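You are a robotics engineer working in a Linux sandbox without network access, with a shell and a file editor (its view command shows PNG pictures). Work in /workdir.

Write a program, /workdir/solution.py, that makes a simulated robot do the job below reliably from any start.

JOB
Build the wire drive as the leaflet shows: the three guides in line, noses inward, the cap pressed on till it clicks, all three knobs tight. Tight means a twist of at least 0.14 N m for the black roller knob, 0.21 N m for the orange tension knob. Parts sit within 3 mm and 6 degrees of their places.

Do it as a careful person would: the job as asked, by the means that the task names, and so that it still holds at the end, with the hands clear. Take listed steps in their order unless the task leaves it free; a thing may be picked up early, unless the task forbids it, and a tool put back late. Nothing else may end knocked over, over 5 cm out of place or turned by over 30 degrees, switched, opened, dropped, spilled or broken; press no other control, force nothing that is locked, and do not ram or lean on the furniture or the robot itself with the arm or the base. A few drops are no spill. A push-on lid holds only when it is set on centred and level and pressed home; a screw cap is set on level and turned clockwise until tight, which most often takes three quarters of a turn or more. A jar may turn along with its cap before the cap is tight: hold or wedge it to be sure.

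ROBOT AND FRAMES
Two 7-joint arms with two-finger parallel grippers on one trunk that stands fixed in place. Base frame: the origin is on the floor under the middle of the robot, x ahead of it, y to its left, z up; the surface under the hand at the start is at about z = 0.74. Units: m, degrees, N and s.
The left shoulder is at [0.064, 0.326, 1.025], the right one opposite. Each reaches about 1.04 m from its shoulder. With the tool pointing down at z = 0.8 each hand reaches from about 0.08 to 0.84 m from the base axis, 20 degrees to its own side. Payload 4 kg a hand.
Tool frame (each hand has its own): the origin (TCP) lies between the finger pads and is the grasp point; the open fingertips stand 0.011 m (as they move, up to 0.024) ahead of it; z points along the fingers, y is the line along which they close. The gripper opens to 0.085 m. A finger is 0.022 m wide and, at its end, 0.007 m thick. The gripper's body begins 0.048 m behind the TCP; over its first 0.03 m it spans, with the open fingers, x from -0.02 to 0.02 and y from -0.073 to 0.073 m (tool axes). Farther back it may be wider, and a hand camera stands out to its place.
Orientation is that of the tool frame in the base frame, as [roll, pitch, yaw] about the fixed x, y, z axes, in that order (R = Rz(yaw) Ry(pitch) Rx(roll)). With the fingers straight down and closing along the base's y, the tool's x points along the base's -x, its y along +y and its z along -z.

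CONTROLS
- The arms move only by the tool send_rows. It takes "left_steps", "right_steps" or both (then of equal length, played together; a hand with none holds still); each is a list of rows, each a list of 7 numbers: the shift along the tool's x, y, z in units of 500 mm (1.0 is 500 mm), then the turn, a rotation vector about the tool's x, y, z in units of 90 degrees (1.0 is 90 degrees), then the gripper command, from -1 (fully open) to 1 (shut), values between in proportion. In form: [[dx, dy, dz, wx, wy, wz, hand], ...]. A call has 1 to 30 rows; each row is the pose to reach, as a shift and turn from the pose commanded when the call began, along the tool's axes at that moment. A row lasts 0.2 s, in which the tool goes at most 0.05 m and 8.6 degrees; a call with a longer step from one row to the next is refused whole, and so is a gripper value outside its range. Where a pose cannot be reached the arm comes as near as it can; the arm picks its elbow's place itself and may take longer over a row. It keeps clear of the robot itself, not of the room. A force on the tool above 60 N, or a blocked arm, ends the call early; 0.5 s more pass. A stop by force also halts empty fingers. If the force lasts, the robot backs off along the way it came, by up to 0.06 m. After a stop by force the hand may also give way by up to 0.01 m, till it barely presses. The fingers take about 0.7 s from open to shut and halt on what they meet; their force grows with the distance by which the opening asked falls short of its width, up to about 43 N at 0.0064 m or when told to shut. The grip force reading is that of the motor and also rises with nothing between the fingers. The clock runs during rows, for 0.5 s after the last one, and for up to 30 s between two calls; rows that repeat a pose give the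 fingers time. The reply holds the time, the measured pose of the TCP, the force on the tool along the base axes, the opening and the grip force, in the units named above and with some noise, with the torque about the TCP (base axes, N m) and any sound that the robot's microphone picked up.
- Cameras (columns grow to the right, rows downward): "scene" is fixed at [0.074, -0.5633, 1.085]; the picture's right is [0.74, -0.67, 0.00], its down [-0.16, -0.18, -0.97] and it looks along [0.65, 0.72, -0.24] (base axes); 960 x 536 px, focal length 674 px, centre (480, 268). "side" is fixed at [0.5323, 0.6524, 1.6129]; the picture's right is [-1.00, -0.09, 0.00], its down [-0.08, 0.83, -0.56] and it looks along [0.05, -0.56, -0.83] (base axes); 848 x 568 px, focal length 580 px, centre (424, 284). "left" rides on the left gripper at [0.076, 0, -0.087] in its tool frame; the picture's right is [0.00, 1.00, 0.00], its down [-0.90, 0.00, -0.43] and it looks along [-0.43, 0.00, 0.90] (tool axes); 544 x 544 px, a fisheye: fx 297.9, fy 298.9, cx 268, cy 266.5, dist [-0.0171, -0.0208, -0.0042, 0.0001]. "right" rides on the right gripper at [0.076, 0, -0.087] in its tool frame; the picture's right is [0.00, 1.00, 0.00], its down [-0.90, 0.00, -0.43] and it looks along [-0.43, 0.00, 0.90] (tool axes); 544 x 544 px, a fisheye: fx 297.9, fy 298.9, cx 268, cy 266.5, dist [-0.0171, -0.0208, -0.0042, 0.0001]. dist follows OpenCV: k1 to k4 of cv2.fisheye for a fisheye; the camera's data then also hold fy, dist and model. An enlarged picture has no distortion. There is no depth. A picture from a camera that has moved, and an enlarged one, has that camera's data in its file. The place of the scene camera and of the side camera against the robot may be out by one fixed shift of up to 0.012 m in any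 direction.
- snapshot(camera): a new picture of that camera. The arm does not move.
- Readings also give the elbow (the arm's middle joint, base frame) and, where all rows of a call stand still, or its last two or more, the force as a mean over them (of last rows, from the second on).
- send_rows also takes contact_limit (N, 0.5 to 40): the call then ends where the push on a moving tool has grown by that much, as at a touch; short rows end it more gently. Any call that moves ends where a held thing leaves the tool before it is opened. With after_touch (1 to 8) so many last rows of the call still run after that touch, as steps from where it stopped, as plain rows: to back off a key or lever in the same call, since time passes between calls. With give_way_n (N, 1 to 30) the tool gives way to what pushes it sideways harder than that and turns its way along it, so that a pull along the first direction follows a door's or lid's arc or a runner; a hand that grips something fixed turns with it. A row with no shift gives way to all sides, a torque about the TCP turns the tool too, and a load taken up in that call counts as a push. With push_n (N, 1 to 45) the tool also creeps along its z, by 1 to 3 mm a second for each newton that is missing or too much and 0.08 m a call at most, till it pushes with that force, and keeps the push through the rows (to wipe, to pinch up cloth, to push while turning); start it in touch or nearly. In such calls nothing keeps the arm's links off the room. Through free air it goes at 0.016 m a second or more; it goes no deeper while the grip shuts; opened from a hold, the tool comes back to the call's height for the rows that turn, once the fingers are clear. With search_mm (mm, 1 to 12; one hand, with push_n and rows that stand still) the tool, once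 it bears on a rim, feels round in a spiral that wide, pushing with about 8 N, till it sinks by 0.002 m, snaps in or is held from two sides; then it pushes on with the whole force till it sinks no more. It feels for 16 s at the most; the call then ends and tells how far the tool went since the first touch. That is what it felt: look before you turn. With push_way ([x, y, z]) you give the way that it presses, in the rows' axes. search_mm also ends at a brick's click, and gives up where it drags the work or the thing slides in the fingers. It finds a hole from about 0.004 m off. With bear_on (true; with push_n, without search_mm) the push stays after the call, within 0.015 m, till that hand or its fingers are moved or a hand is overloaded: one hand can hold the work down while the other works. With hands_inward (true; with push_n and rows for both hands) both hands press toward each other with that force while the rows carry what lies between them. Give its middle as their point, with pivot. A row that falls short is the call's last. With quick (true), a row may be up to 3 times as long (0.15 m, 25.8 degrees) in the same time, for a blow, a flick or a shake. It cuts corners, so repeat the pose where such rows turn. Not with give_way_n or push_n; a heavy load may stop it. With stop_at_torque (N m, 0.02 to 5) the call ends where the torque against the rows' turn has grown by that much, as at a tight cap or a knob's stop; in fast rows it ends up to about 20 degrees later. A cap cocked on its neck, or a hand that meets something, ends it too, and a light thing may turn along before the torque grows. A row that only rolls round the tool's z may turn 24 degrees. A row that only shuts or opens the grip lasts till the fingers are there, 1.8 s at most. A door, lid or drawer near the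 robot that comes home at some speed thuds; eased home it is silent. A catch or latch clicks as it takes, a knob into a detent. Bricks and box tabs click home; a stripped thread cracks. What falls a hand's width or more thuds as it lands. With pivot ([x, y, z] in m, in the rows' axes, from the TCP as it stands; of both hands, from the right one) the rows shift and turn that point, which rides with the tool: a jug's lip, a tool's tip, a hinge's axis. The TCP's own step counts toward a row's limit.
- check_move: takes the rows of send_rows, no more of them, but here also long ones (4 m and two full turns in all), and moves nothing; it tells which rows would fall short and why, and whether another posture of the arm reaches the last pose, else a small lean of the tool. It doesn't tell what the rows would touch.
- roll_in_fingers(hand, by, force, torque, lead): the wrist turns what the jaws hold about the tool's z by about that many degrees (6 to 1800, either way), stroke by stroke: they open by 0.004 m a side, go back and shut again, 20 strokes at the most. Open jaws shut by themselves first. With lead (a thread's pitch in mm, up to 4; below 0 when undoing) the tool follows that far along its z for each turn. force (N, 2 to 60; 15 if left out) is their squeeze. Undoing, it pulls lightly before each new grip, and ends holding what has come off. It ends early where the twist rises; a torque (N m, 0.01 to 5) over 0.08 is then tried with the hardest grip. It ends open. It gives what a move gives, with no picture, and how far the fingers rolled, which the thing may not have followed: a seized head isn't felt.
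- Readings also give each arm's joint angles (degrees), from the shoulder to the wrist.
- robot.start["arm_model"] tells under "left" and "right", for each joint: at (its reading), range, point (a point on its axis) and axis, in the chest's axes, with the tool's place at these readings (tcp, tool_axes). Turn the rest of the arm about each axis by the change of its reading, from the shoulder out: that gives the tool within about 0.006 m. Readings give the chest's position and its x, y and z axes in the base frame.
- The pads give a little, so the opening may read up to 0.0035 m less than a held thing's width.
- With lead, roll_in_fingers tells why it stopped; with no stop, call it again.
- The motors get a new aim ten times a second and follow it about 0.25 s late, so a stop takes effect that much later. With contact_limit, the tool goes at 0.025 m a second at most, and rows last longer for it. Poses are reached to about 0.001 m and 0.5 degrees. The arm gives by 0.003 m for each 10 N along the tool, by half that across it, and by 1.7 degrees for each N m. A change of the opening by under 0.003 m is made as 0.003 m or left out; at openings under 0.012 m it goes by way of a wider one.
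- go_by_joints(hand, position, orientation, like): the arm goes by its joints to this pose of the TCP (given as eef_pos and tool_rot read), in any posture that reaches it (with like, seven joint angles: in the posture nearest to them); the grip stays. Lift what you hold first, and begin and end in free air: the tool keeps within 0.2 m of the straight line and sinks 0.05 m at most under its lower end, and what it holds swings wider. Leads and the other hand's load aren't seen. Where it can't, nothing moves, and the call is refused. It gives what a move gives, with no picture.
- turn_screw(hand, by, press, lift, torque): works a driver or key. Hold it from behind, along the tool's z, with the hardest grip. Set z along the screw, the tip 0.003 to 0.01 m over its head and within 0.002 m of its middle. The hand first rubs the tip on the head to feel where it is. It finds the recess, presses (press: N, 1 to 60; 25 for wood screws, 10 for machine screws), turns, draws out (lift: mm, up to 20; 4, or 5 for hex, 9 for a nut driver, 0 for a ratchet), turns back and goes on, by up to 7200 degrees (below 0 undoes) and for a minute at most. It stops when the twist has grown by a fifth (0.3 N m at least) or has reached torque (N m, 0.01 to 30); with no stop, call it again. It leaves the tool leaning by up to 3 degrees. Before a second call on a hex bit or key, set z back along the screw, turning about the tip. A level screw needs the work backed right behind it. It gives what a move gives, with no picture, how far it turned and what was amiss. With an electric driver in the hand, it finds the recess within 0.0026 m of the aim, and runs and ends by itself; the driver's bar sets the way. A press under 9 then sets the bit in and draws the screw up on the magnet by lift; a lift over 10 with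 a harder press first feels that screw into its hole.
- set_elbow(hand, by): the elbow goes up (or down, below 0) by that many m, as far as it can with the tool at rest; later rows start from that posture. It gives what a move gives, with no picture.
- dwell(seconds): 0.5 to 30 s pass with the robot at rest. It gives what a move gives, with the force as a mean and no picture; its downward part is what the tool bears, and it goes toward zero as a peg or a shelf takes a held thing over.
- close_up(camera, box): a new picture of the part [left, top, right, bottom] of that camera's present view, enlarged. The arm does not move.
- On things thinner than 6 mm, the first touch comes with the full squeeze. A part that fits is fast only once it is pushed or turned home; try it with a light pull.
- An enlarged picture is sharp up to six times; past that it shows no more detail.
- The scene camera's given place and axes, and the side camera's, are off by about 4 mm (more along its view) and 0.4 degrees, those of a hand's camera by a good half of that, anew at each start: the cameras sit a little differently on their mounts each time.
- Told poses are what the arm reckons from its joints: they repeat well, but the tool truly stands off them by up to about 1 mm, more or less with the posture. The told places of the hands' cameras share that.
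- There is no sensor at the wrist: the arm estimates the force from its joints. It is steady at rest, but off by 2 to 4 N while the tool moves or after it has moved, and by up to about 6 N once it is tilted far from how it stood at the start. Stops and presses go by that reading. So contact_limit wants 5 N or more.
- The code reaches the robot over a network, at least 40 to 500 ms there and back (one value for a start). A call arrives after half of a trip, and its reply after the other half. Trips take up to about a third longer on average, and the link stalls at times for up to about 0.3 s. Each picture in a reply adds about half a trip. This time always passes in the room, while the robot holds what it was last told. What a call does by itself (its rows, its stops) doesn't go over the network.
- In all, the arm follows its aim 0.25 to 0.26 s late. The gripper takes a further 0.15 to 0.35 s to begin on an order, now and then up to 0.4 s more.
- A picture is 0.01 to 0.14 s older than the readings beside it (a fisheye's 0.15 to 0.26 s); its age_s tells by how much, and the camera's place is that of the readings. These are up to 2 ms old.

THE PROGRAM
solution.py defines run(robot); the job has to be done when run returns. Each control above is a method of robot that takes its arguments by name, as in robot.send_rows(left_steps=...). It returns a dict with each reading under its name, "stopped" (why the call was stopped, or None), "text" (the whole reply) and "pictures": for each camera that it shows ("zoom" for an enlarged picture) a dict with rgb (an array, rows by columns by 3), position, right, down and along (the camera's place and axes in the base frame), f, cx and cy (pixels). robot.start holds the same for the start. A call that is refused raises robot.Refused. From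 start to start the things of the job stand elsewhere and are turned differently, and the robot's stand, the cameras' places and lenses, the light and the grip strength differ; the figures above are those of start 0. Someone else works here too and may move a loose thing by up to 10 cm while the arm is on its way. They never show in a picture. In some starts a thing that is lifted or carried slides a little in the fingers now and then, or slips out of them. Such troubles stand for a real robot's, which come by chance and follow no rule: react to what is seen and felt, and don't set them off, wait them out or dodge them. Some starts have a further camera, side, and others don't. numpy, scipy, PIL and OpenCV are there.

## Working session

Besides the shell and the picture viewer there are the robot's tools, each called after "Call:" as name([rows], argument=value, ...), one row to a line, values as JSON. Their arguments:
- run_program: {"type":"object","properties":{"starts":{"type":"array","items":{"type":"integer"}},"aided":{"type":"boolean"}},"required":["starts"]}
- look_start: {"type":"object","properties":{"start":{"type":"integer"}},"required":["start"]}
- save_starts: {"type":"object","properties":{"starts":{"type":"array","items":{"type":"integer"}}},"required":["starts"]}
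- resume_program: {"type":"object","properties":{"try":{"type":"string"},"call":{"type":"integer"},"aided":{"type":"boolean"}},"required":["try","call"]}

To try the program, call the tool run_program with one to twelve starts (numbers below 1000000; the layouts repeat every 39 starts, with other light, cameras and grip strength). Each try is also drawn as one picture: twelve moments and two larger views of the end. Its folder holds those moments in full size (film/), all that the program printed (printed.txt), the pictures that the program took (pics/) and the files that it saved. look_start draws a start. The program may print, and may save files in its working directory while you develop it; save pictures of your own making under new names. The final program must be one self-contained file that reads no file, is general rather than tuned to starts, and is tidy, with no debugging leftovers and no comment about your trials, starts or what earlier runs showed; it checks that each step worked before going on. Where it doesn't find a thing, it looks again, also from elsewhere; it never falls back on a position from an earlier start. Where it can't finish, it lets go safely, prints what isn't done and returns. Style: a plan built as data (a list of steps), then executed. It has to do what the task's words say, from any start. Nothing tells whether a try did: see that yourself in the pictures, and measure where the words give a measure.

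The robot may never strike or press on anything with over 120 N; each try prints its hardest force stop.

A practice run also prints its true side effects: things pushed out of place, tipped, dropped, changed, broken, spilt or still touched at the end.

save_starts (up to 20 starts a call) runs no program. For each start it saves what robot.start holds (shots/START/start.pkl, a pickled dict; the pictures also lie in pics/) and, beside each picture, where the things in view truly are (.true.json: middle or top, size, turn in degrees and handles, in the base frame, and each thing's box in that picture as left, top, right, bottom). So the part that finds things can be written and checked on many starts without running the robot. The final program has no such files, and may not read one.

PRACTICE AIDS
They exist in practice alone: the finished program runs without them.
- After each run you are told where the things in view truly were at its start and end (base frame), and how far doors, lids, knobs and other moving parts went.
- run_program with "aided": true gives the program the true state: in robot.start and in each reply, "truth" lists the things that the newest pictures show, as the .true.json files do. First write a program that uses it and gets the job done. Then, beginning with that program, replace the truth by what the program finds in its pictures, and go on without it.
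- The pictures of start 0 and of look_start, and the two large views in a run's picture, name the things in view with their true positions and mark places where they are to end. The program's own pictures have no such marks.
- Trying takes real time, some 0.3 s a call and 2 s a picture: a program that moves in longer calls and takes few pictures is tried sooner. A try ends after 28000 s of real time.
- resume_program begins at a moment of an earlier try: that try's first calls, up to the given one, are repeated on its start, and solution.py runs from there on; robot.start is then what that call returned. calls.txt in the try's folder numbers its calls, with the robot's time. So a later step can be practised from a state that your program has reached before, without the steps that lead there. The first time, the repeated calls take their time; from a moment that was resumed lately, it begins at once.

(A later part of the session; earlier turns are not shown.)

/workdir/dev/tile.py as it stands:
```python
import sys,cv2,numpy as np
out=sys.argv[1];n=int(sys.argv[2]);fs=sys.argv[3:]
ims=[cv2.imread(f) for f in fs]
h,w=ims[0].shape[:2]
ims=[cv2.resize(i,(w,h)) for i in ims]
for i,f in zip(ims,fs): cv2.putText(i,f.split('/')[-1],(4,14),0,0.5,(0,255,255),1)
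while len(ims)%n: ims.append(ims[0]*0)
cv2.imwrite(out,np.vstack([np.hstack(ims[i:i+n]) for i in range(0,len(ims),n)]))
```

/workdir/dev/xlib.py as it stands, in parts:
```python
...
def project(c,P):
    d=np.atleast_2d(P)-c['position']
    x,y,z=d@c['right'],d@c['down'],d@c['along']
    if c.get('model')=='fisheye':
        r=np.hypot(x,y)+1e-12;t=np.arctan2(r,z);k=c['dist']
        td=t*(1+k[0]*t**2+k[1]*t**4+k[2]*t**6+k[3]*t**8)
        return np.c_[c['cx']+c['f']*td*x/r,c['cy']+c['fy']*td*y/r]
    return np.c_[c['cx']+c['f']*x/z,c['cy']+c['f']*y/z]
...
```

Call:
run_program(starts=[0], aided=true)

```text
start 0: the program ran to its end; ended at 94 s after 67 calls; force stops 0; side effects: none; picture: runs/007_start0/film.png
truly, at the start (base frame, m): wire drive base middle [0.666, -0.014, 0.798], turned -94.0 degrees; brass pinion middle [0.51, 0.032, 0.745], turned -146.0 degrees; white centre guide middle [0.775, 0.318, 0.755], turned 168.0 degrees; black drive gear middle [0.541, 0.387, 0.751], turned 64.0 degrees; grooved feed roller middle [0.693, 0.194, 0.746], turned -167.0 degrees; geared pressure roller middle [0.526, -0.102, 0.751], turned 46.0 degrees; black drive gear middle [0.795, 0.182, 0.751], turned 169.0 degrees; grooved feed roller middle [0.893, 0.295, 0.746], turned 134.0 degrees; geared pressure roller middle [0.84, -0.114, 0.751], turned -112.0 degrees; blue inlet guide middle [0.501, 0.085, 0.756], turned 28.0 degrees; brass outlet guide middle [0.452, 0.139, 0.756], turned 155.0 degrees; red pressure bridge middle [0.603, 0.158, 0.75], turned 50.0 degrees; yellow shaft cap middle [0.728, 0.335, 0.748], turned -28.0 degrees; black roller knob middle [0.558, 0.271, 0.751], turned 37.0 degrees; black roller knob middle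 [0.695, 0.464, 0.751], turned 161.0 degrees; orange tension knob middle [0.521, -0.233, 0.757], turned -10.0 degrees
truly, at the end (base frame, m): wire drive base middle [0.666, -0.014, 0.798], turned -94.0 degrees; brass pinion middle [0.51, 0.032, 0.745], turned -146.0 degrees; white centre guide middle [0.775, 0.318, 0.755], turned 168.0 degrees; black drive gear middle [0.541, 0.387, 0.751], turned 64.0 degrees; grooved feed roller middle [0.693, 0.194, 0.746], turned -167.0 degrees; geared pressure roller middle [0.526, -0.102, 0.751], turned 46.0 degrees; black drive gear middle [0.795, 0.182, 0.751], turned 169.0 degrees; grooved feed roller middle [0.893, 0.295, 0.746], turned 134.0 degrees; geared pressure roller middle [0.84, -0.114, 0.751], turned -112.0 degrees; blue inlet guide middle [0.501, 0.085, 0.756], turned 28.0 degrees; brass outlet guide middle [0.452, 0.139, 0.756], turned 155.0 degrees; red pressure bridge middle [0.603, 0.158, 0.75], turned 50.0 degrees; yellow shaft cap middle [0.728, 0.335, 0.748], turned -28.0 degrees; black roller knob middle [0.558, 0.271, 0.751], turned 37.0 degrees; black roller knob middle [0.695, 0.464, 0.751], turned 161.0 degrees; orange tension knob middle [0.521, -0.233, 0.757], turned -10.0 degrees
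-0.2404  0.5   ] rerr [ 0.28 -0.1   0.2 ] F [0.3, -0.4, 0.3] T [-0.04, 0.05, -0.03] w 0.0851 gf 0.1 q [37.8, 59.5, 30.4, 41.1, -26.2, 83.8, -38.0]
[("right joints allow a turn about the tool's z of", [140.0, -230.0])]
-200 -0.02 t 61.0 p [ 0.685  -0.0211  0.8899] err [ 0.2061 -0.2596 -0.1   ] rerr [-0.06  0.13 -0.2 ] F [-1.3, -0.9, 2.3] T [-0.07, -0.16, -0.02] w 0.0851 gf 0.0 q [31.7, 66.3, 29.7, 24.6, -27.0, 92.2, -39.9]
[("right joints allow a turn about the tool's z of", [140.0, -220.0])]
-280 0.02 t 64.6 p [0.6697 0.0055 0.8897] err [ 0.227  -0.1962 -0.3   ] rerr [-0.1   0.02  0.2 ] F [-0.4, -2.2, 0.2] T [0.22, -0.06, -0.04] w 0.0851 gf 0.0 q [35.9, 66.2, 36.7, 26.4, -33.1, 92.1, -120.3]
[("right joints allow a turn about the tool's z of", [60.0, -300.0])]
-280 -0.02 t 66.5 p [ 0.6629 -0.0337  0.89  ] err [ 0.373  -0.0038  0.    ] rerr [-0.12 -0.08  0.2 ] F [-0.7, -1.7, 0.6] T [0.15, -0.2, -0.01] w 0.0851 gf 0.1 q [37.3, 61.1, 39.2, 40.0, -33.6, 86.1, -113.1]
[("right joints allow a turn about the tool's z of", [60.0, -310.0])]
 t 74.0 p [ 0.3007 -0.4993  0.9995] err [ 0.7  0.7 -0.5] rerr [ 0.   0.1 -0. ] F [-0.5, -1.2, 1.2] T [0.18, -0.14, -0.01] w 0.0851 gf 0.0 q [9.8, 0.5, 46.2, 115.3, -0.3, 64.3, 36.6]
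like [ 27.  44.   0.  49.   0.  87. 143.] None
gbj t 77.4 p [0.6    0.0495 1.0004] err [ 0.  -0.5  0.4] rerr [-0.  -0.   0.2] F [0.6, -0.6, 0.7] T [0.07, 0.0, -0.08] w 0.0851 gf 0.2 q [27.7, 44.3, 1.1, 48.6, -0.8, 87.1, 142.9]
10 0.0 t 79.2 p [ 0.6656 -0.0137  0.8901] err [-0.4  0.3  0.1] rerr [-0.1  -0.02  0.2 ] F [0.2, 0.3, 1.1] T [0.04, -0.03, -0.18] w 0.0851 gf 0.1 q [29.6, 65.2, 0.8, 25.2, -0.7, 89.7, 140.5]
[("left joints allow a turn about the tool's z of", [40.0, -320.0])]
100 0.0 t 83.9 p [ 0.6654 -0.014   0.8901] err [-0.6  0.   0.1] rerr [0.06 0.21 0.  ] F [0.1, 0.1, 0.2] T [0.03, -0.04, -0.2] w 0.0851 gf 0.1 q [31.4, 65.5, 10.2, 24.4, -9.3, 90.7, 52.8]
[("left joints allow a turn about the tool's z of", [130.0, -230.0])]
190 0.0 t 88.5 p [ 0.6659 -0.0141  0.8902] err [-0.1 -0.1  0.2] rerr [-0.12  0.08 -0.2 ] F [0.2, -1.3, 1.0] T [0.16, 0.12, -0.1] w 0.0851 gf 0.0 q [33.7, 65.6, 22.3, 25.1, -20.3, 91.0, -34.3]
[("left joints allow a turn about the tool's z of", [220.0, -140.0])]
280 0.0 t 93.2 p [ 0.6658 -0.0144  0.8903] err [-0.2 -0.4  0.3] rerr [ 0.02 -0.1   0.  ] F [-0.5, 1.5, 0.8] T [-0.06, -0.04, -0.23] w 0.0851 gf 0.0 q [35.5, 65.8, 31.0, 25.8, -28.0, 91.5, -122.5]
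[("left joints allow a turn about the tool's z of", [310.0, -50.0])]
```

```bash
cd /workdir; cut -c1-260 runs/007_start0/printed.txt | grep -v allow | grep -E "like|gbj| t |refus"| head -24; F=($(ls runs/007_start0/pics/*zoom.png)); python3 dev/tile.py pics/t.png 2 ${F[@]:0:3}; for f in ${F[@]:0:3}; do cat ${f%png}json; echo; done
```

```text
like [ -3.  11.   0.  85.   0.  85. 143.] None
gbj t 6.8 p [0.4498 0.3497 1.0997] err [-0.2 -0.3 -0.3] rerr [0.15 0.13 0.1 ] F [-0.8, -0.9, 0.2] T [0.23, 0.01, 0.0] w 0.0851 gf 0.0 q [-1.1, 10.6, 2.3, 84.7, -0.3, 84.8, 143.4]
like [-27.  10.   0.  94.   0.  75. 147.] None
gbj t 8.9 p [0.3992 0.5002 1.0496] err [-0.8  0.2 -0.4] rerr [-0.1  -0.17  0.2 ] F [0.6, 0.2, 0.3] T [0.01, -0.02, -0.16] w 0.0851 gf 0.1 q [-26.9, 10.2, 0.1, 94.5, -0.2, 75.2, 146.9]
like [  15.    8.    0.  122.    0.   50. -147.] None
gbj t 24.0 p [ 0.3503 -0.2494  0.9295] err [ 0.3  0.6 -0.5] rerr [-0.06 -0.22 -0.2 ] F [1.3, -1.1, 0.4] T [0.12, 0.25, -0.02] w 0.0851 gf 0.0 q [18.0, 8.0, 3.0, 122.0, -0.4, 49.8, -146.9]
 t 26.9 p [ 0.3503 -0.2494  0.9295] err [ 0.3  0.6 -0.5] rerr [-0.06 -0.22 -0.2 ] F [1.3, -1.2, 0.4] T [0.09, 0.24, 0.0] w 0.0348 gf 0.1 q [18.0, 8.0, 3.0, 122.0, -0.4, 49.8, -146.9]
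 t 30.5 p [ 0.3503 -0.2496  0.9294] err [ 0.3  0.4 -0.6] rerr [-0.01  0.14  0.  ] F [0.5, -1.8, 2.4] T [0.13, 0.0, 0.05] w 0.0348 gf 0.1 q [8.7, 8.6, -7.2, 121.5, 1.3, 50.2, -58.7]
like [ 28.  28.   0.  79.   0.  74. 132.] None
gbj t 43.4 p [ 0.5    -0.1     0.9998] err [ 0.   0.  -0.2] rerr [-0.03 -0.09 -0.  ] F [0.1, -2.4, 0.0] T [0.19, -0.14, 0.07] w 0.0851 gf 0.0 q [27.8, 27.5, 0.5, 78.8, -0.2, 73.6, 132.6]
-20 0.02 t 45.7 p [ 0.6845 -0.021   0.8899] err [-0.2939 -0.1596 -0.1   ] rerr [-0.03 -0.09 -0.  ] F [-0.3, -1.2, 1.4] T [-0.04, -0.03, 0.04] w 0.0851 gf 0.0 q [26.3, 65.2, 0.0, 25.1, 0.1, 89.6, 133.7]
-20 -0.02 t 47.7 p [ 0.6468 -0.0073  0.8896] err [-0.4061 -0.1404 -0.4   ] rerr [-0.03 -0.09 -0.  ] F [1.5, -1.1, 0.5] T [0.22, 0.15, 0.05] w 0.0851 gf 0.1 q [29.1, 58.3, 1.4, 40.2, -1.1, 81.4, 131.7]
-110 0.02 t 52.4 p [ 0.6594 -0.0329  0.8902] err [ 0.2404 -0.1061  0.2   ] rerr [0.07 0.19 0.1 ] F [0.1, -0.8, 1.1] T [-0.04, 0.05, 0.12] w 0.0851 gf 0.1 q [31.4, 58.6, 17.1, 40.4, -14.9, 82.6, 49.8]
-110 -0.02 t 54.3 p [0.6727 0.0052 0.8905] err [-0.1404  0.4061  0.5   ] rerr [0.16 0.15 0.1 ] F [-2.2, -3.4, -0.3] T [0.44, -0.28, -0.02] w 0.0851 gf 0.0 q [31.5, 65.9, 16.8, 23.6, -15.5, 91.4, 45.2]
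-200 0.02 t 59.0 p [ 0.647  -0.0074  0.8905] err [-0.2061 -0.2404  0.5   ] rerr [ 0.28 -0.1   0.2 ] F [0.3, -0.4, 0.3] T [-0.04, 0.05, -0.03] w 0.0851 gf 0.1 q [37.8, 59.5, 30.4, 41.1, -26.2, 83.8, -38.0]
-200 -0.02 t 61.0 p [ 0.685  -0.0211  0.8899] err [ 0.2061 -0.2596 -0.1   ] rerr [-0.06  0.13 -0.2 ] F [-1.3, -0.9, 2.3] T [-0.07, -0.16, -0.02] w 0.0851 gf 0.0 q [31.7, 66.3, 29.7, 24.6, -27.0, 92.2, -39.9]
-280 0.02 t 64.6 p [0.6697 0.0055 0.8897] err [ 0.227  -0.1962 -0.3   ] rerr [-0.1   0.02  0.2 ] F [-0.4, -2.2, 0.2] T [0.22, -0.06, -0.04] w 0.0851 gf 0.0 q [35.9, 66.2, 36.7, 26.4, -33.1, 92.1, -120.3]
-280 -0.02 t 66.5 p [ 0.6629 -0.0337  0.89  ] err [ 0.373  -0.0038  0.    ] rerr [-0.12 -0.08  0.2 ] F [-0.7, -1.7, 0.6] T [0.15, -0.2, -0.01] w 0.0851 gf 0.1 q [37.3, 61.1, 39.2, 40.0, -33.6, 86.1, -113.1]
 t 74.0 p [ 0.3007 -0.4993  0.9995] err [ 0.7  0.7 -0.5] rerr [ 0.   0.1 -0. ] F [-0.5, -1.2, 1.2] T [0.18, -0.14, -0.01] w 0.0851 gf 0.0 q [9.8, 0.5, 46.2, 115.3, -0.3, 64.3, 36.6]
like [ 27.  44.   0.  49.   0.  87. 143.] None
gbj t 77.4 p [0.6    0.0495 1.0004] err [ 0.  -0.5  0.4] rerr [-0.  -0.   0.2] F [0.6, -0.6, 0.7] T [0.07, 0.0, -0.08] w 0.0851 gf 0.2 q [27.7, 44.3, 1.1, 48.6, -0.8, 87.1, 142.9]
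10 0.0 t 79.2 p [ 0.6656 -0.0137  0.8901] err [-0.4  0.3  0.1] rerr [-0.1  -0.02  0.2 ] F [0.2, 0.3, 1.1] T [0.04, -0.03, -0.18] w 0.0851 gf 0.1 q [29.6, 65.2, 0.8, 25.2, -0.7, 89.7, 140.5]
100 0.0 t 83.9 p [ 0.6654 -0.014   0.8901] err [-0.6  0.   0.1] rerr [0.06 0.21 0.  ] F [0.1, 0.1, 0.2] T [0.03, -0.04, -0.2] w 0.0851 gf 0.1 q [31.4, 65.5, 10.2, 24.4, -9.3, 90.7, 52.8]
190 0.0 t 88.5 p [ 0.6659 -0.0141  0.8902] err [-0.1 -0.1  0.2] rerr [-0.12  0.08 -0.2 ] F [0.2, -1.3, 1.0] T [0.16, 0.12, -0.1] w 0.0851 gf 0.0 q [33.7, 65.6, 22.3, 25.1, -20.3, 91.0, -34.3]
{"position": [0.074, -0.5633, 1.085], "right": [0.7393, -0.6734, 0.0], "down": [-0.1597, -0.1754, -0.9715], "along": [0.6542, 0.7182, -0.2372], "f": 951.4, "cx": 495.5, "cy": 283.5, "age_s": 0.073}
{"position": [0.074, -0.5633, 1.085], "right": [0.7393, -0.6734, 0.0], "down": [-0.1597, -0.1754, -0.9715], "along": [0.6542, 0.7182, -0.2372], "f": 951.4, "cx": 495.5, "cy": 283.5, "age_s": 0.092}
{"position": [0.074, -0.5633, 1.085], "right": [0.7393, -0.6734, 0.0], "down": [-0.1597, -0.1754, -0.9715], "along": [0.6542, 0.7182, -0.2372], "f": 821.7, "cx": 494.6, "cy": 319.2, "age_s": 0.117}
```

View /workdir/pics/t.png

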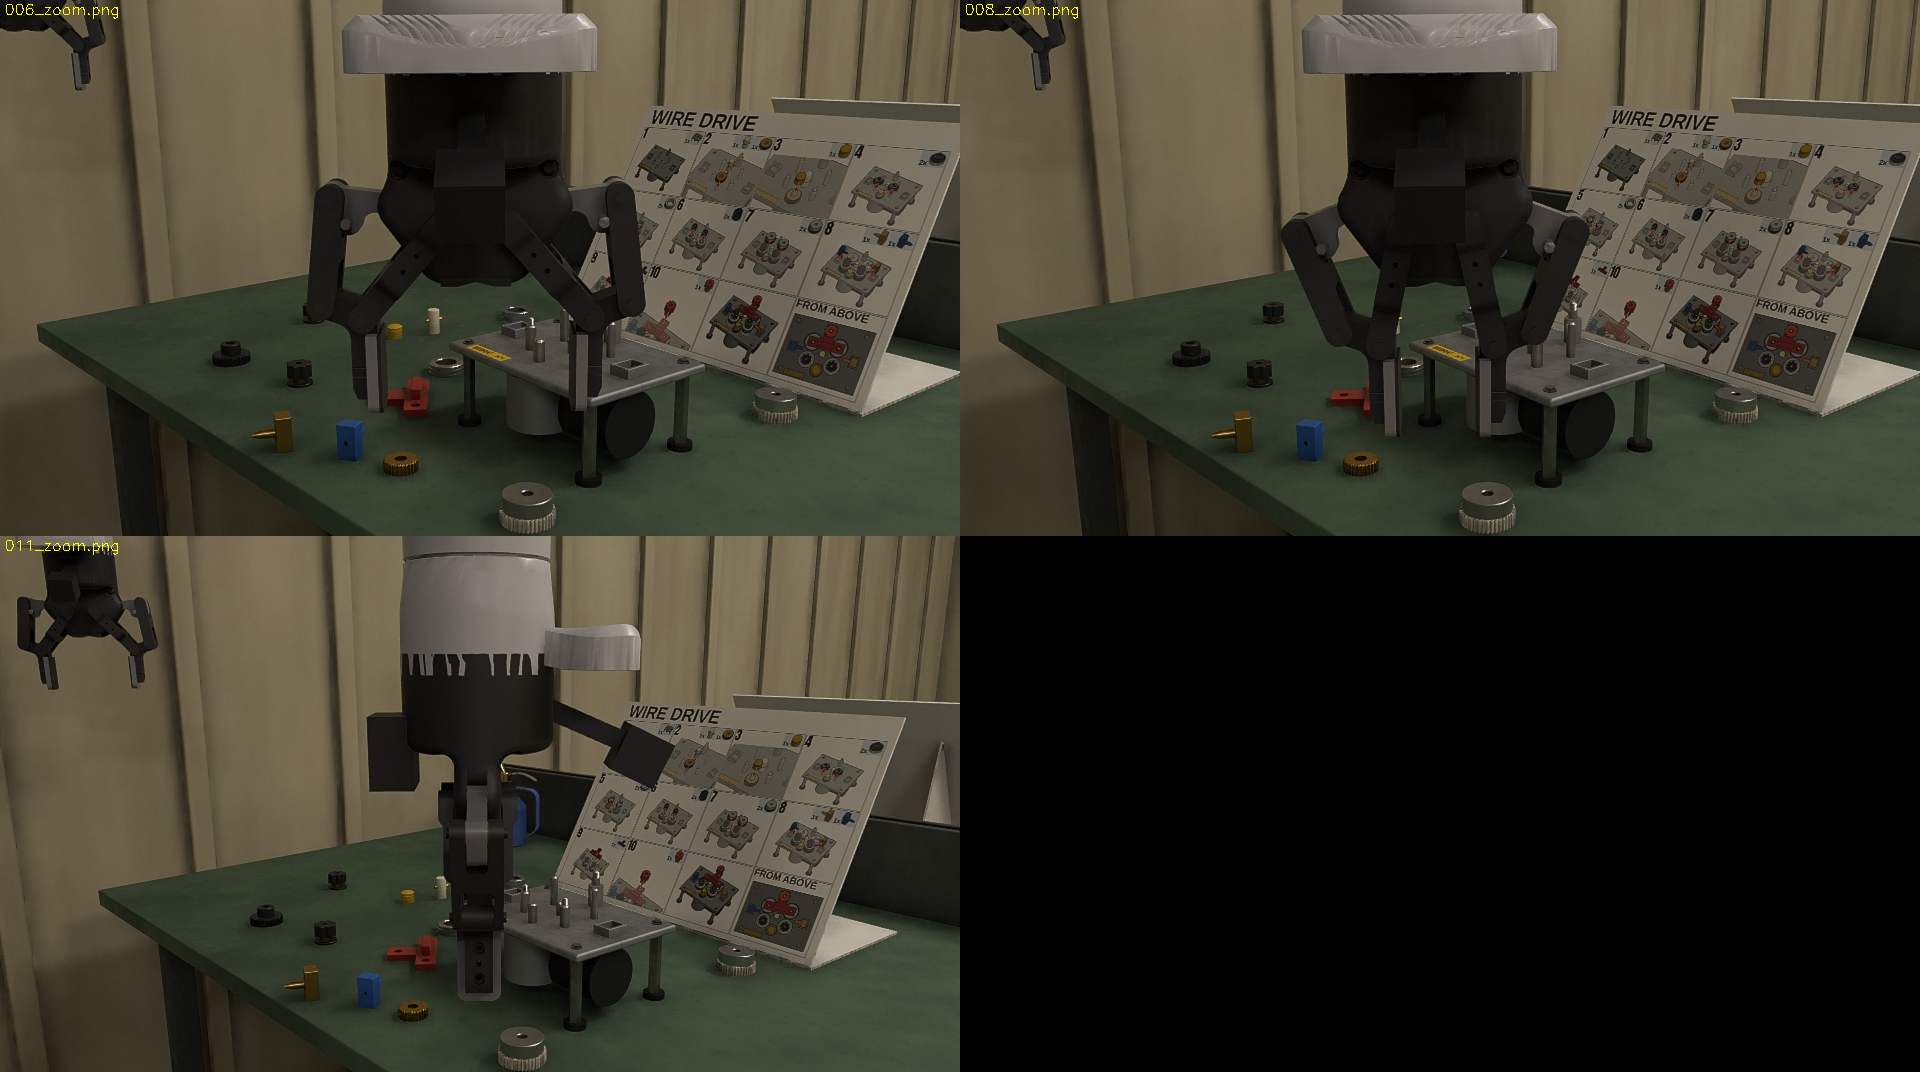

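```bash
cd /workdir; cat > /tmp/m.py <<'E'
import sys;sys.path.insert(0,'dev')
from xlib import *
L=pickle.load(open('runs/007_start0/log.pkl','rb'))
a=np.radians(-94);Rb=np.array([[np.cos(a),-np.sin(a),0],[np.sin(a),np.cos(a),0],[0,0,1]])
def ortho(c,z,s=3):
    X,Y=np.meshgrid(np.arange(-105,105,1/s),-np.arange(-80,80,1/s))
    P=np.c_[X.ravel(),Y.ravel(),0*X.ravel()]/1000@Rb.T+[0.666,-0.014,z]
    uv=project(c,P).astype(np.float32).reshape(*X.shape,2)
    return cv2.remap(c['rgb'],uv[...,0],uv[...,1],cv2.INTER_LINEAR)
for l in L[:1]+L[-1:]:
    r=l['read'];p=np.array(r[l['side']+'_eef_pos']);R=Rot.from_euler('xyz',r[l['side']+'_tool_rot'],degrees=True).as_matrix();c=l['pic']
    print(l['side'],R.T@(c['position']-p),R.T@c['right'],R.T@c['along'],c['f'],c['cx'],c['cy'])
z=0.814
ims=[ortho(L[i]['pic'],z) for i in (0,4,8,12,16,20)]
cv2.imwrite('pics/t.png',np.vstack([np.hstack(ims[:3]),np.hstack(ims[3:])])[...,::-1])
E
python3 /tmp/m.py
```

```text
right [ 0.0761  0.0004 -0.0878] [-0.0009  1.      0.0002] [-0.4303 -0.0006  0.9027] 326.2 274.1 337.3
left [ 0.0752 -0.0003 -0.087 ] [-0.0005  1.      0.001 ] [-0.4306 -0.0012  0.9026] 897.1 271.8 276.8
```

View /workdir/pics/t.png

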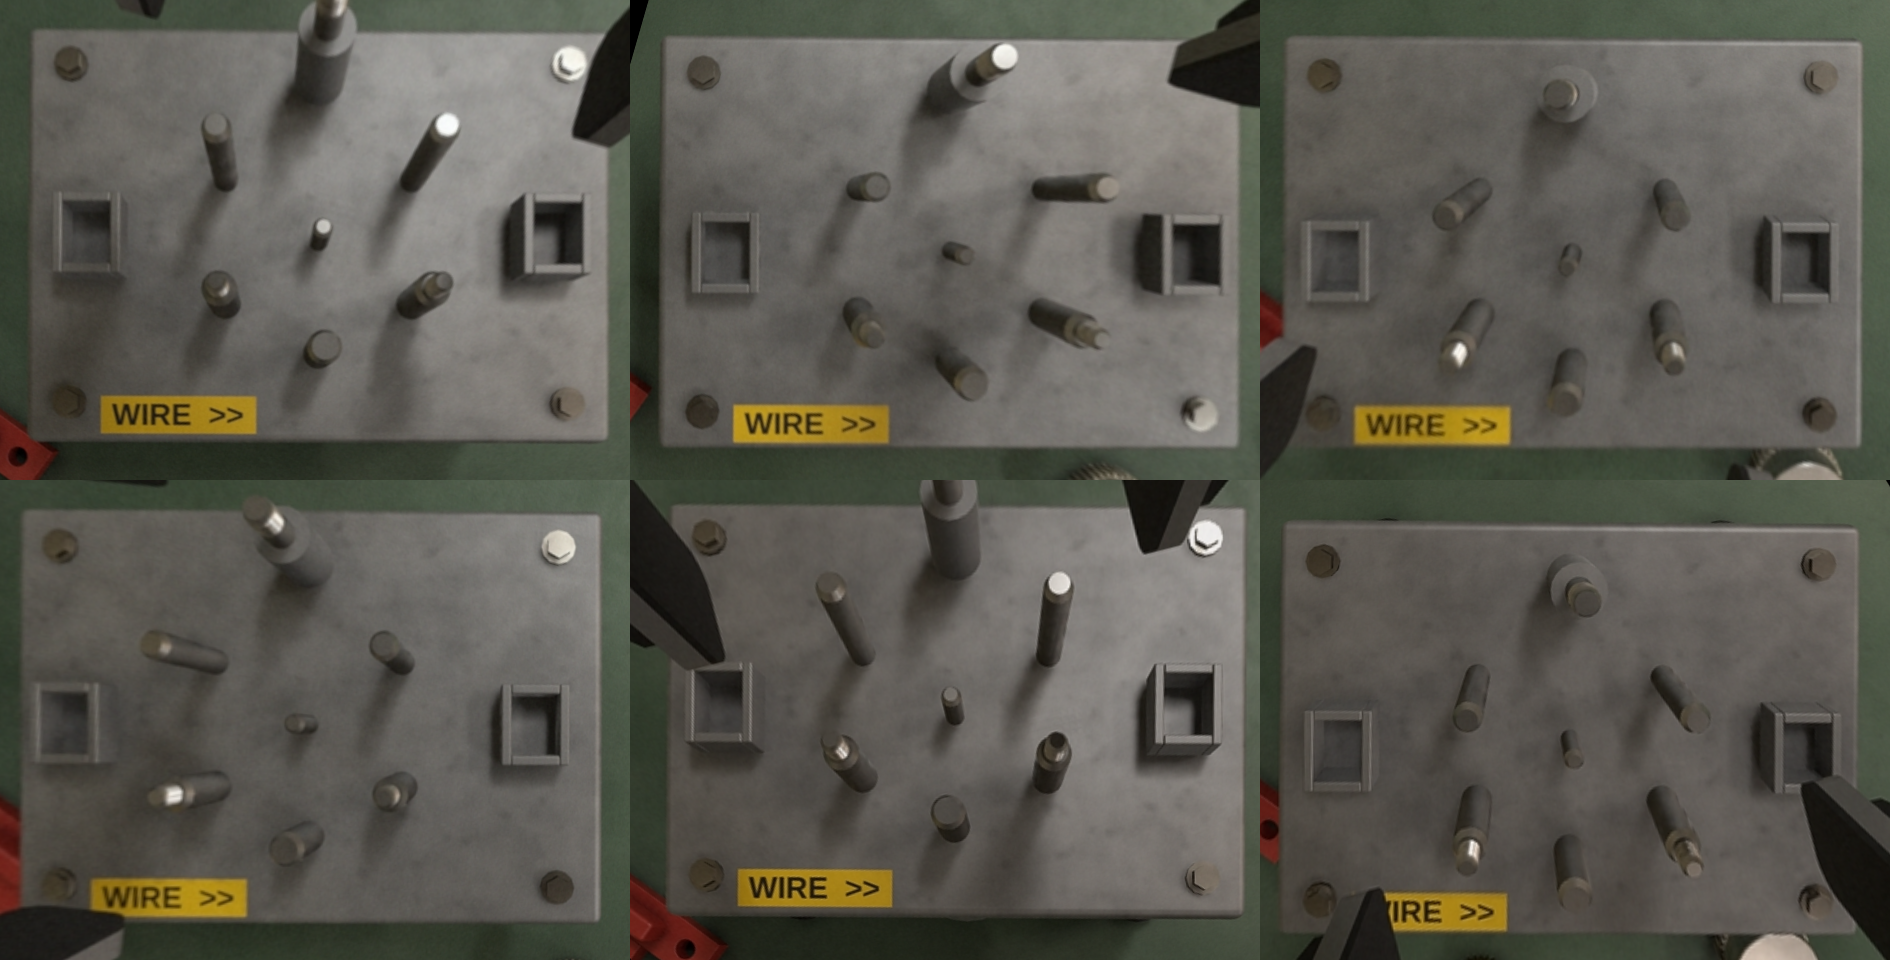

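```bash
cd /workdir; cat > dev/geo.py <<'E'
import sys;sys.path.insert(0,'/workdir/dev')
from xlib import *
from scipy.optimize import least_squares
class View:
    def __init__(s,c):
        s.rgb=c['rgb'];s.pos=np.array(c['position'])*1000;R=np.c_[c['right'],c['down'],c['along']];u,_,v=np.linalg.svd(R);s.R=u@v
        s.f=c['f'];s.c=np.array([c['cx'],c['cy']]);s.img=cv2.GaussianBlur(np.log(s.rgb.astype(np.float32)+12),(0,0),0.8)
def proj(v,P,pos=None,R=None):
    d=(P-(v.pos if pos is None else pos))@(v.R if R is None else R)
    return d[:,:2]/d[:,2:]*v.f+v.c
def circ(x,y,z,r,n):
    a=np.arange(n)*2*np.pi/n
    return np.c_[x+r*np.cos(a),y+r*np.sin(a),z+0*a,-np.sin(a),np.cos(a),0*a]
def line(a,b,n,m=0.08):
    a=np.array(a,float);b=np.array(b,float);t=np.linspace(m,1-m,n)[:,None]
    return np.c_[a+(b-a)*t,np.tile((b-a)/np.linalg.norm(b-a),(n,1))]
def rect(x0,x1,y0,y1,z,nx,ny):
    return np.vstack([line((x0,y0,z),(x1,y0,z),nx),line((x0,y1,z),(x1,y1,z),nx),line((x0,y0,z),(x0,y1,z),ny),line((x1,y0,z),(x1,y1,z),ny)])
def sil(x,y,r,z0,z1,eye,n):
    d=eye[:2]-[x,y];D=np.linalg.norm(d);a=np.arctan2(d[1],d[0]);b=np.arccos(min(1,r/D))
    return np.vstack([line((x+r*np.cos(t),y+r*np.sin(t),z0),(x+r*np.cos(t),y+r*np.sin(t),z1),n) for t in (a+b,a-b)])
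def hidden(P,eye,solids,eps=0.15):
    d=eye-P;h=np.zeros(len(P),bool)
    for s in solids:
        with np.errstate(all='ignore'):
            if len(s)==5:
                x,y,r,z0,z1=s;q=P[:,:2]-[x,y];a=(d[:,:2]**2).sum(1);b=(q*d[:,:2]).sum(1);c=(q**2).sum(1)-(r-eps)**2
                w=np.sqrt(b*b-a*c);t0=(-b-w)/a;t1=(-b+w)/a
                ta=(z0+eps-P[:,2])/d[:,2];tb=(z1-eps-P[:,2])/d[:,2]
                h|=np.maximum(np.maximum(t0,np.minimum(ta,tb)),0)<np.minimum(np.minimum(t1,np.maximum(ta,tb)),1)
            else:
                ta=(np.array(s[0::2])+eps-P)/d;tb=(np.array(s[1::2])-eps-P)/d
                h|=np.maximum(np.minimum(ta,tb).max(1),0)<np.minimum(np.maximum(ta,tb).min(1),1)
    return h
def search(v,uv,n,rng):
    s=np.arange(-np.ceil(rng*2)-2,np.ceil(rng*2)+3)*0.5
    t=np.c_[-n[:,1],n[:,0]]
    pr=0
    for k in(-1.2,0,1.2):
        q=(uv[:,None]+s[None,:,None]*n[:,None]+k*t[:,None]).astype(np.float32)
        pr=pr+cv2.remap(v.img,q[...,0],q[...,1],cv2.INTER_LINEAR,borderMode=cv2.BORDER_REPLICATE)/3
    g=np.linalg.norm(pr[:,2:]-pr[:,:-2],axis=2);s=s[1:-1]
    pk=(g[:,1:-1]>=g[:,2:])&(g[:,1:-1]>g[:,:-2])
    w=pk*np.sqrt(g[:,1:-1])*np.exp(-0.5*(s[1:-1]/(rng*0.6))**2)
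    i=w.argmax(1)+1;k=np.arange(len(uv));a,b,c=g[k,i-1],g[k,i],g[k,i+1]
    off=s[i]+0.5*0.5*(a-c)/np.minimum(a-2*b+c,-1e-9)
    ins=(uv>4).all(1)&(uv<540).all(1)&(w.max(1)>0)
    return np.where(ins,off,0),b*ins
def Rz(d): return Rot.from_euler('z',d,degrees=True).as_matrix()
def draw(v,uv,col=(255,0,255),k=2,im=None):
    if im is None: im=cv2.resize(np.clip(v.rgb*1.5,0,255).astype(np.uint8),None,fx=k,fy=k,interpolation=cv2.INTER_CUBIC)
    for u in uv:
        if abs(u).max()<2000: cv2.circle(im,tuple(np.round(((u+0.5)*k-0.5)*16).astype(int)),14,col,-1,cv2.LINE_AA,4)
    return im
E
cat > dev/g1.py <<'E'
from geo import *
L=pickle.load(open('/workdir/runs/007_start0/log.pkl','rb'))
V=[View(l['pic']) for l in L];side=[int(l['side']=='left') for l in L]
G=dict(hx=95,hy=67.5,pz=-0.5,bx=83,by=56,br=5.5,bz=1,lx0=-72,lx1=-20.5,ly0=-66,ly1=-53.5,
 cy=-2,cr=3,ch=12,cc=0.8,dx=30,dy=-21,dr=5,dh=21,dc=1,tr=3,th=31,tc=0.8,px=30,py=17,pr=4,ph=34,pc=1,my=-38,mr=5,mh=18,mc=1,ky=52,kr=8,kh=23,sr=4,sh=41,sc=1,
 sx=74,sy=-2,ox=10,oy=12.3,ix=7.3,iy=9.3,soh=8)
K=list(G)
def model(g,eye):
    g=dict(zip(K,g));E=[];S=[];N=[]
    def add(n,e): E.append(e);N.extend([n]*len(e))
    add('plate',rect(-g['hx'],g['hx'],-g['hy'],g['hy'],g['pz'],50,36))
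    add('label',rect(g['lx0'],g['lx1'],g['ly0'],g['ly1'],0,24,8))
    def post(n,x,y,r,z0,h,c):
        add(n,circ(x,y,h,r-c,20));add(n,circ(x,y,h-c,r,20));add(n,sil(x,y,r,z0,h-c,eye,8));S.append((x,y,r,z0,h-c));S.append((x,y,r-c,z0,h))
        if z0==0:add(n,circ(x,y,0,r,16))
    for s in(-1,1):
        for t in(-1,1): add('bolt',circ(s*g['bx'],t*g['by'],g['bz'],g['br'],20))
        post('d',s*g['dx'],g['dy'],g['dr'],0,g['dh'],g['dc']);post('t',s*g['dx'],g['dy'],g['tr'],g['dh'],g['th'],g['tc']);post('p',s*g['px'],g['py'],g['pr'],0,g['ph'],g['pc'])
        x,y=s*g['sx'],g['sy']
        add('so',rect(x-g['ox'],x+g['ox'],y-g['oy'],y+g['oy'],g['soh'],8,10));add('si',rect(x-g['ix'],x+g['ix'],y-g['iy'],y+g['iy'],g['soh'],8,10))
    post('c',0,g['cy'],g['cr'],0,g['ch'],g['cc']);post('m',0,g['my'],g['mr'],0,g['mh'],g['mc']);post('s',0,g['ky'],g['sr'],g['kh'],g['sh'],g['sc'])
    add('k',circ(0,g['ky'],g['kh'],g['kr'],30));add('k',sil(0,g['ky'],g['kr'],0,g['kh'],eye,8));S.append((0,g['ky'],g['kr'],0,g['kh']))
    return np.vstack(E),S,np.array(N)
g=np.array([G[k] for k in K],float);g0=g.copy()
x=np.zeros(4+12+6*len(V)//2);x[:4]=[666,-14,816,-94]
def cam(x,i):
    v=V[i];m=x[4+6*side[i]:10+6*side[i]]+x[16+6*(i//2):22+6*(i//2)]
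    pos=v.pos+v.R@m[:3];R=v.R@Rot.from_rotvec(m[3:],degrees=True).as_matrix()
    Rb=Rz(x[3]);return Rb.T@(pos-x[:3]),Rb.T@R
def run(x,g,rng,freeg,only=None):
    obs=[]
    for i,v in enumerate(V):
        pos,R=cam(x,i);E,S,N=model(g,pos);ok=~hidden(E[:,:3],pos,S)
        if only: ok&=np.isin(N,only)
        uv=proj(v,E[:,:3],pos,R);t=proj(v,E[:,:3]+0.1*E[:,3:],pos,R)-uv;t/=np.linalg.norm(t,axis=1)[:,None]+1e-9;n=np.c_[t[:,1],-t[:,0]]
        sc=v.f/170;off,st=search(v,uv,n,max(1.5,rng*sc));ok&=st>0.02
        obs.append((ok,uv+n*off[:,None],n,np.minimum(st/0.08,1)*ok/np.sqrt(sc),pos))
    def res(z):
        x=z[:len(z)-len(K)] if freeg else z;gg=z[-len(K):] if freeg else g;r=[]
        for i,v in enumerate(V):
            pos,R=cam(x,i);ok,q,n,w,eye=obs[i];E=cache(gg,i,eye)
            r.append((((proj(v,E[:,:3],pos,R)-q)*n).sum(1)*w)[ok])
        pr=[(x[4:16].reshape(2,6)/[3,3,3,.4,.4,.4]).ravel()*0.3,(x[16:].reshape(-1,6)/[.3,.3,.3,.05,.05,.05]).ravel()*0.3,[(x[2]-816)*0.1],(gg-g0)*0.05]
        return np.concatenate(r+pr)
    C={}
    def cache(gg,i,eye):
        k=(gg.tobytes(),i)
        if k not in C: C[k]=model(gg,eye)[0]
        return C[k]
    z=np.r_[x,g] if freeg else x.copy()
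    r0=res(z);J=np.array([(res(z+1e-3*e)-r0)/1e-3 for e in np.eye(len(z))]).T;d=0*z
    for it in range(8):
        r=r0+J@d;w=1/np.sqrt(1+(r/(rng*0.5))**2);w[-(len(x)-3+len(K)):]=1
        d=np.linalg.lstsq(J*w[:,None],-r0*w,rcond=None)[0]
    z=z+d;print(rng,'med',np.median(abs(r)).round(3),z[:4])
    return (z[:len(x)],z[len(x):]) if freeg else (z,g)
for rng in(6,5,3,2): x,g=run(x,g,rng,False,['plate','label','bolt'])
for rng in(2.5,2,1.5,1,1,0.7,0.7,0.5): x,g=run(x,g,rng,True)
print({k:round(float(v),2) for k,v in zip(K,g)});print(x[4:16].reshape(2,6));print(x[16:].reshape(-1,6).round(2))
pickle.dump((x,dict(zip(K,g))),open('/workdir/g1.pkl','wb'))
ims=[]
for i in(3,7):
    pos,R=cam(x,i);E,S,N=model(g,pos);ok=~hidden(E[:,:3],pos,S);ims.append(draw(V[i],proj(V[i],E[ok,:3],pos,R)))
cv2.imwrite('/workdir/pics/t.png',np.hstack(ims)[...,::-1])
E
cd dev; time python3 g1.py
```

```text
6 med 0.743 [665.6488 -14.467  815.692  -93.6355]
5 med 0.501 [665.6997 -14.7198 815.7073 -93.7924]
3 med 0.392 [665.7612 -14.7879 815.8771 -93.8775]
2 med 0.346 [665.7786 -14.793  816.0046 -93.9376]
2.5 med 0.44 [666.1393 -14.4819 816.881  -94.1883]
2 med 0.271 [666.3896 -14.3075 817.2666 -94.218 ]
1.5 med 0.202 [666.3114 -14.193  817.3166 -94.1789]
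1 med 0.176 [666.2058 -14.1472 817.3112 -94.1606]
1 med 0.174 [666.1772 -14.1386 817.3199 -94.1574]
0.7 med 0.163 [666.1801 -14.1534 817.4669 -94.1468]
0.7 med 0.162 [666.1793 -14.1652 817.4699 -94.147 ]
0.5 med 0.156 [666.1762 -14.185  817.5453 -94.147 ]
{'hx': 94.51, 'hy': 66.77, 'pz': -1.37, 'bx': 80.43, 'by': 54.79, 'br': 5.59, 'bz': 0.17, 'lx0': -70.5, 'lx1': -20.14, 'ly0': -64.87, 'ly1': -52.68, 'cy': -2.35, 'cr': 3.02, 'ch': 12.43, 'cc': -0.01, 'dx': 30.14, 'dy': -22.45, 'dr': 5.02, 'dh': 20.74, 'dc': -0.01, 'tr': 2.95, 'th': 29.56, 'tc': 0.97, 'px': 30.14, 'py': 17.73, 'pr': 4.02, 'ph': 31.33, 'pc': 1.3, 'my': -38.53, 'mr': 5.03, 'mh': 18.13, 'mc': -0.0, 'ky': 49.87, 'kr': 7.99, 'kh': 22.6, 'sr': 3.9, 'sh': 38.62, 'sc': 0.92, 'sx': 72.37, 'sy': -2.31, 'ox': 10.36, 'oy': 12.28, 'ix': 7.46, 'iy': 9.51, 'soh': 8.41}
[[ 0.0595 -1.0014  0.4697 -0.0063  0.156  -0.0233]
 [ 2.3062 -1.3997 -0.248  -0.0222  0.3463 -0.1383]]
[[-0.17 -0.01  0.11 -0.05  0.02  0.01]
 [-0.37  0.15 -0.17  0.03  0.04 -0.03]
 [-0.05  0.29  0.04  0.04  0.04  0.02]
 [ 0.03  0.14 -0.22  0.11 -0.01  0.01]
 [ 0.16  0.11 -0.24 -0.03 -0.04 -0.01]
 [ 0.48 -0.15  0.24 -0.04 -0.06 -0.01]
 [-0.04 -0.26  0.31 -0.03  0.01  0.01]
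 [-0.04 -0.27 -0.07 -0.02 -0.    0.01]
 [ 0.45  0.1   0.19 -0.04 -0.    0.  ]
 [-0.25  0.23  0.36 -0.03 -0.02 -0.02]
 [-0.42 -0.06  0.01  0.03 -0.06 -0.02]
 [ 0.24 -0.28 -0.56  0.03  0.09  0.03]]
real	0m21.343s
user	0m24.755s
sys	0m0.521s
```

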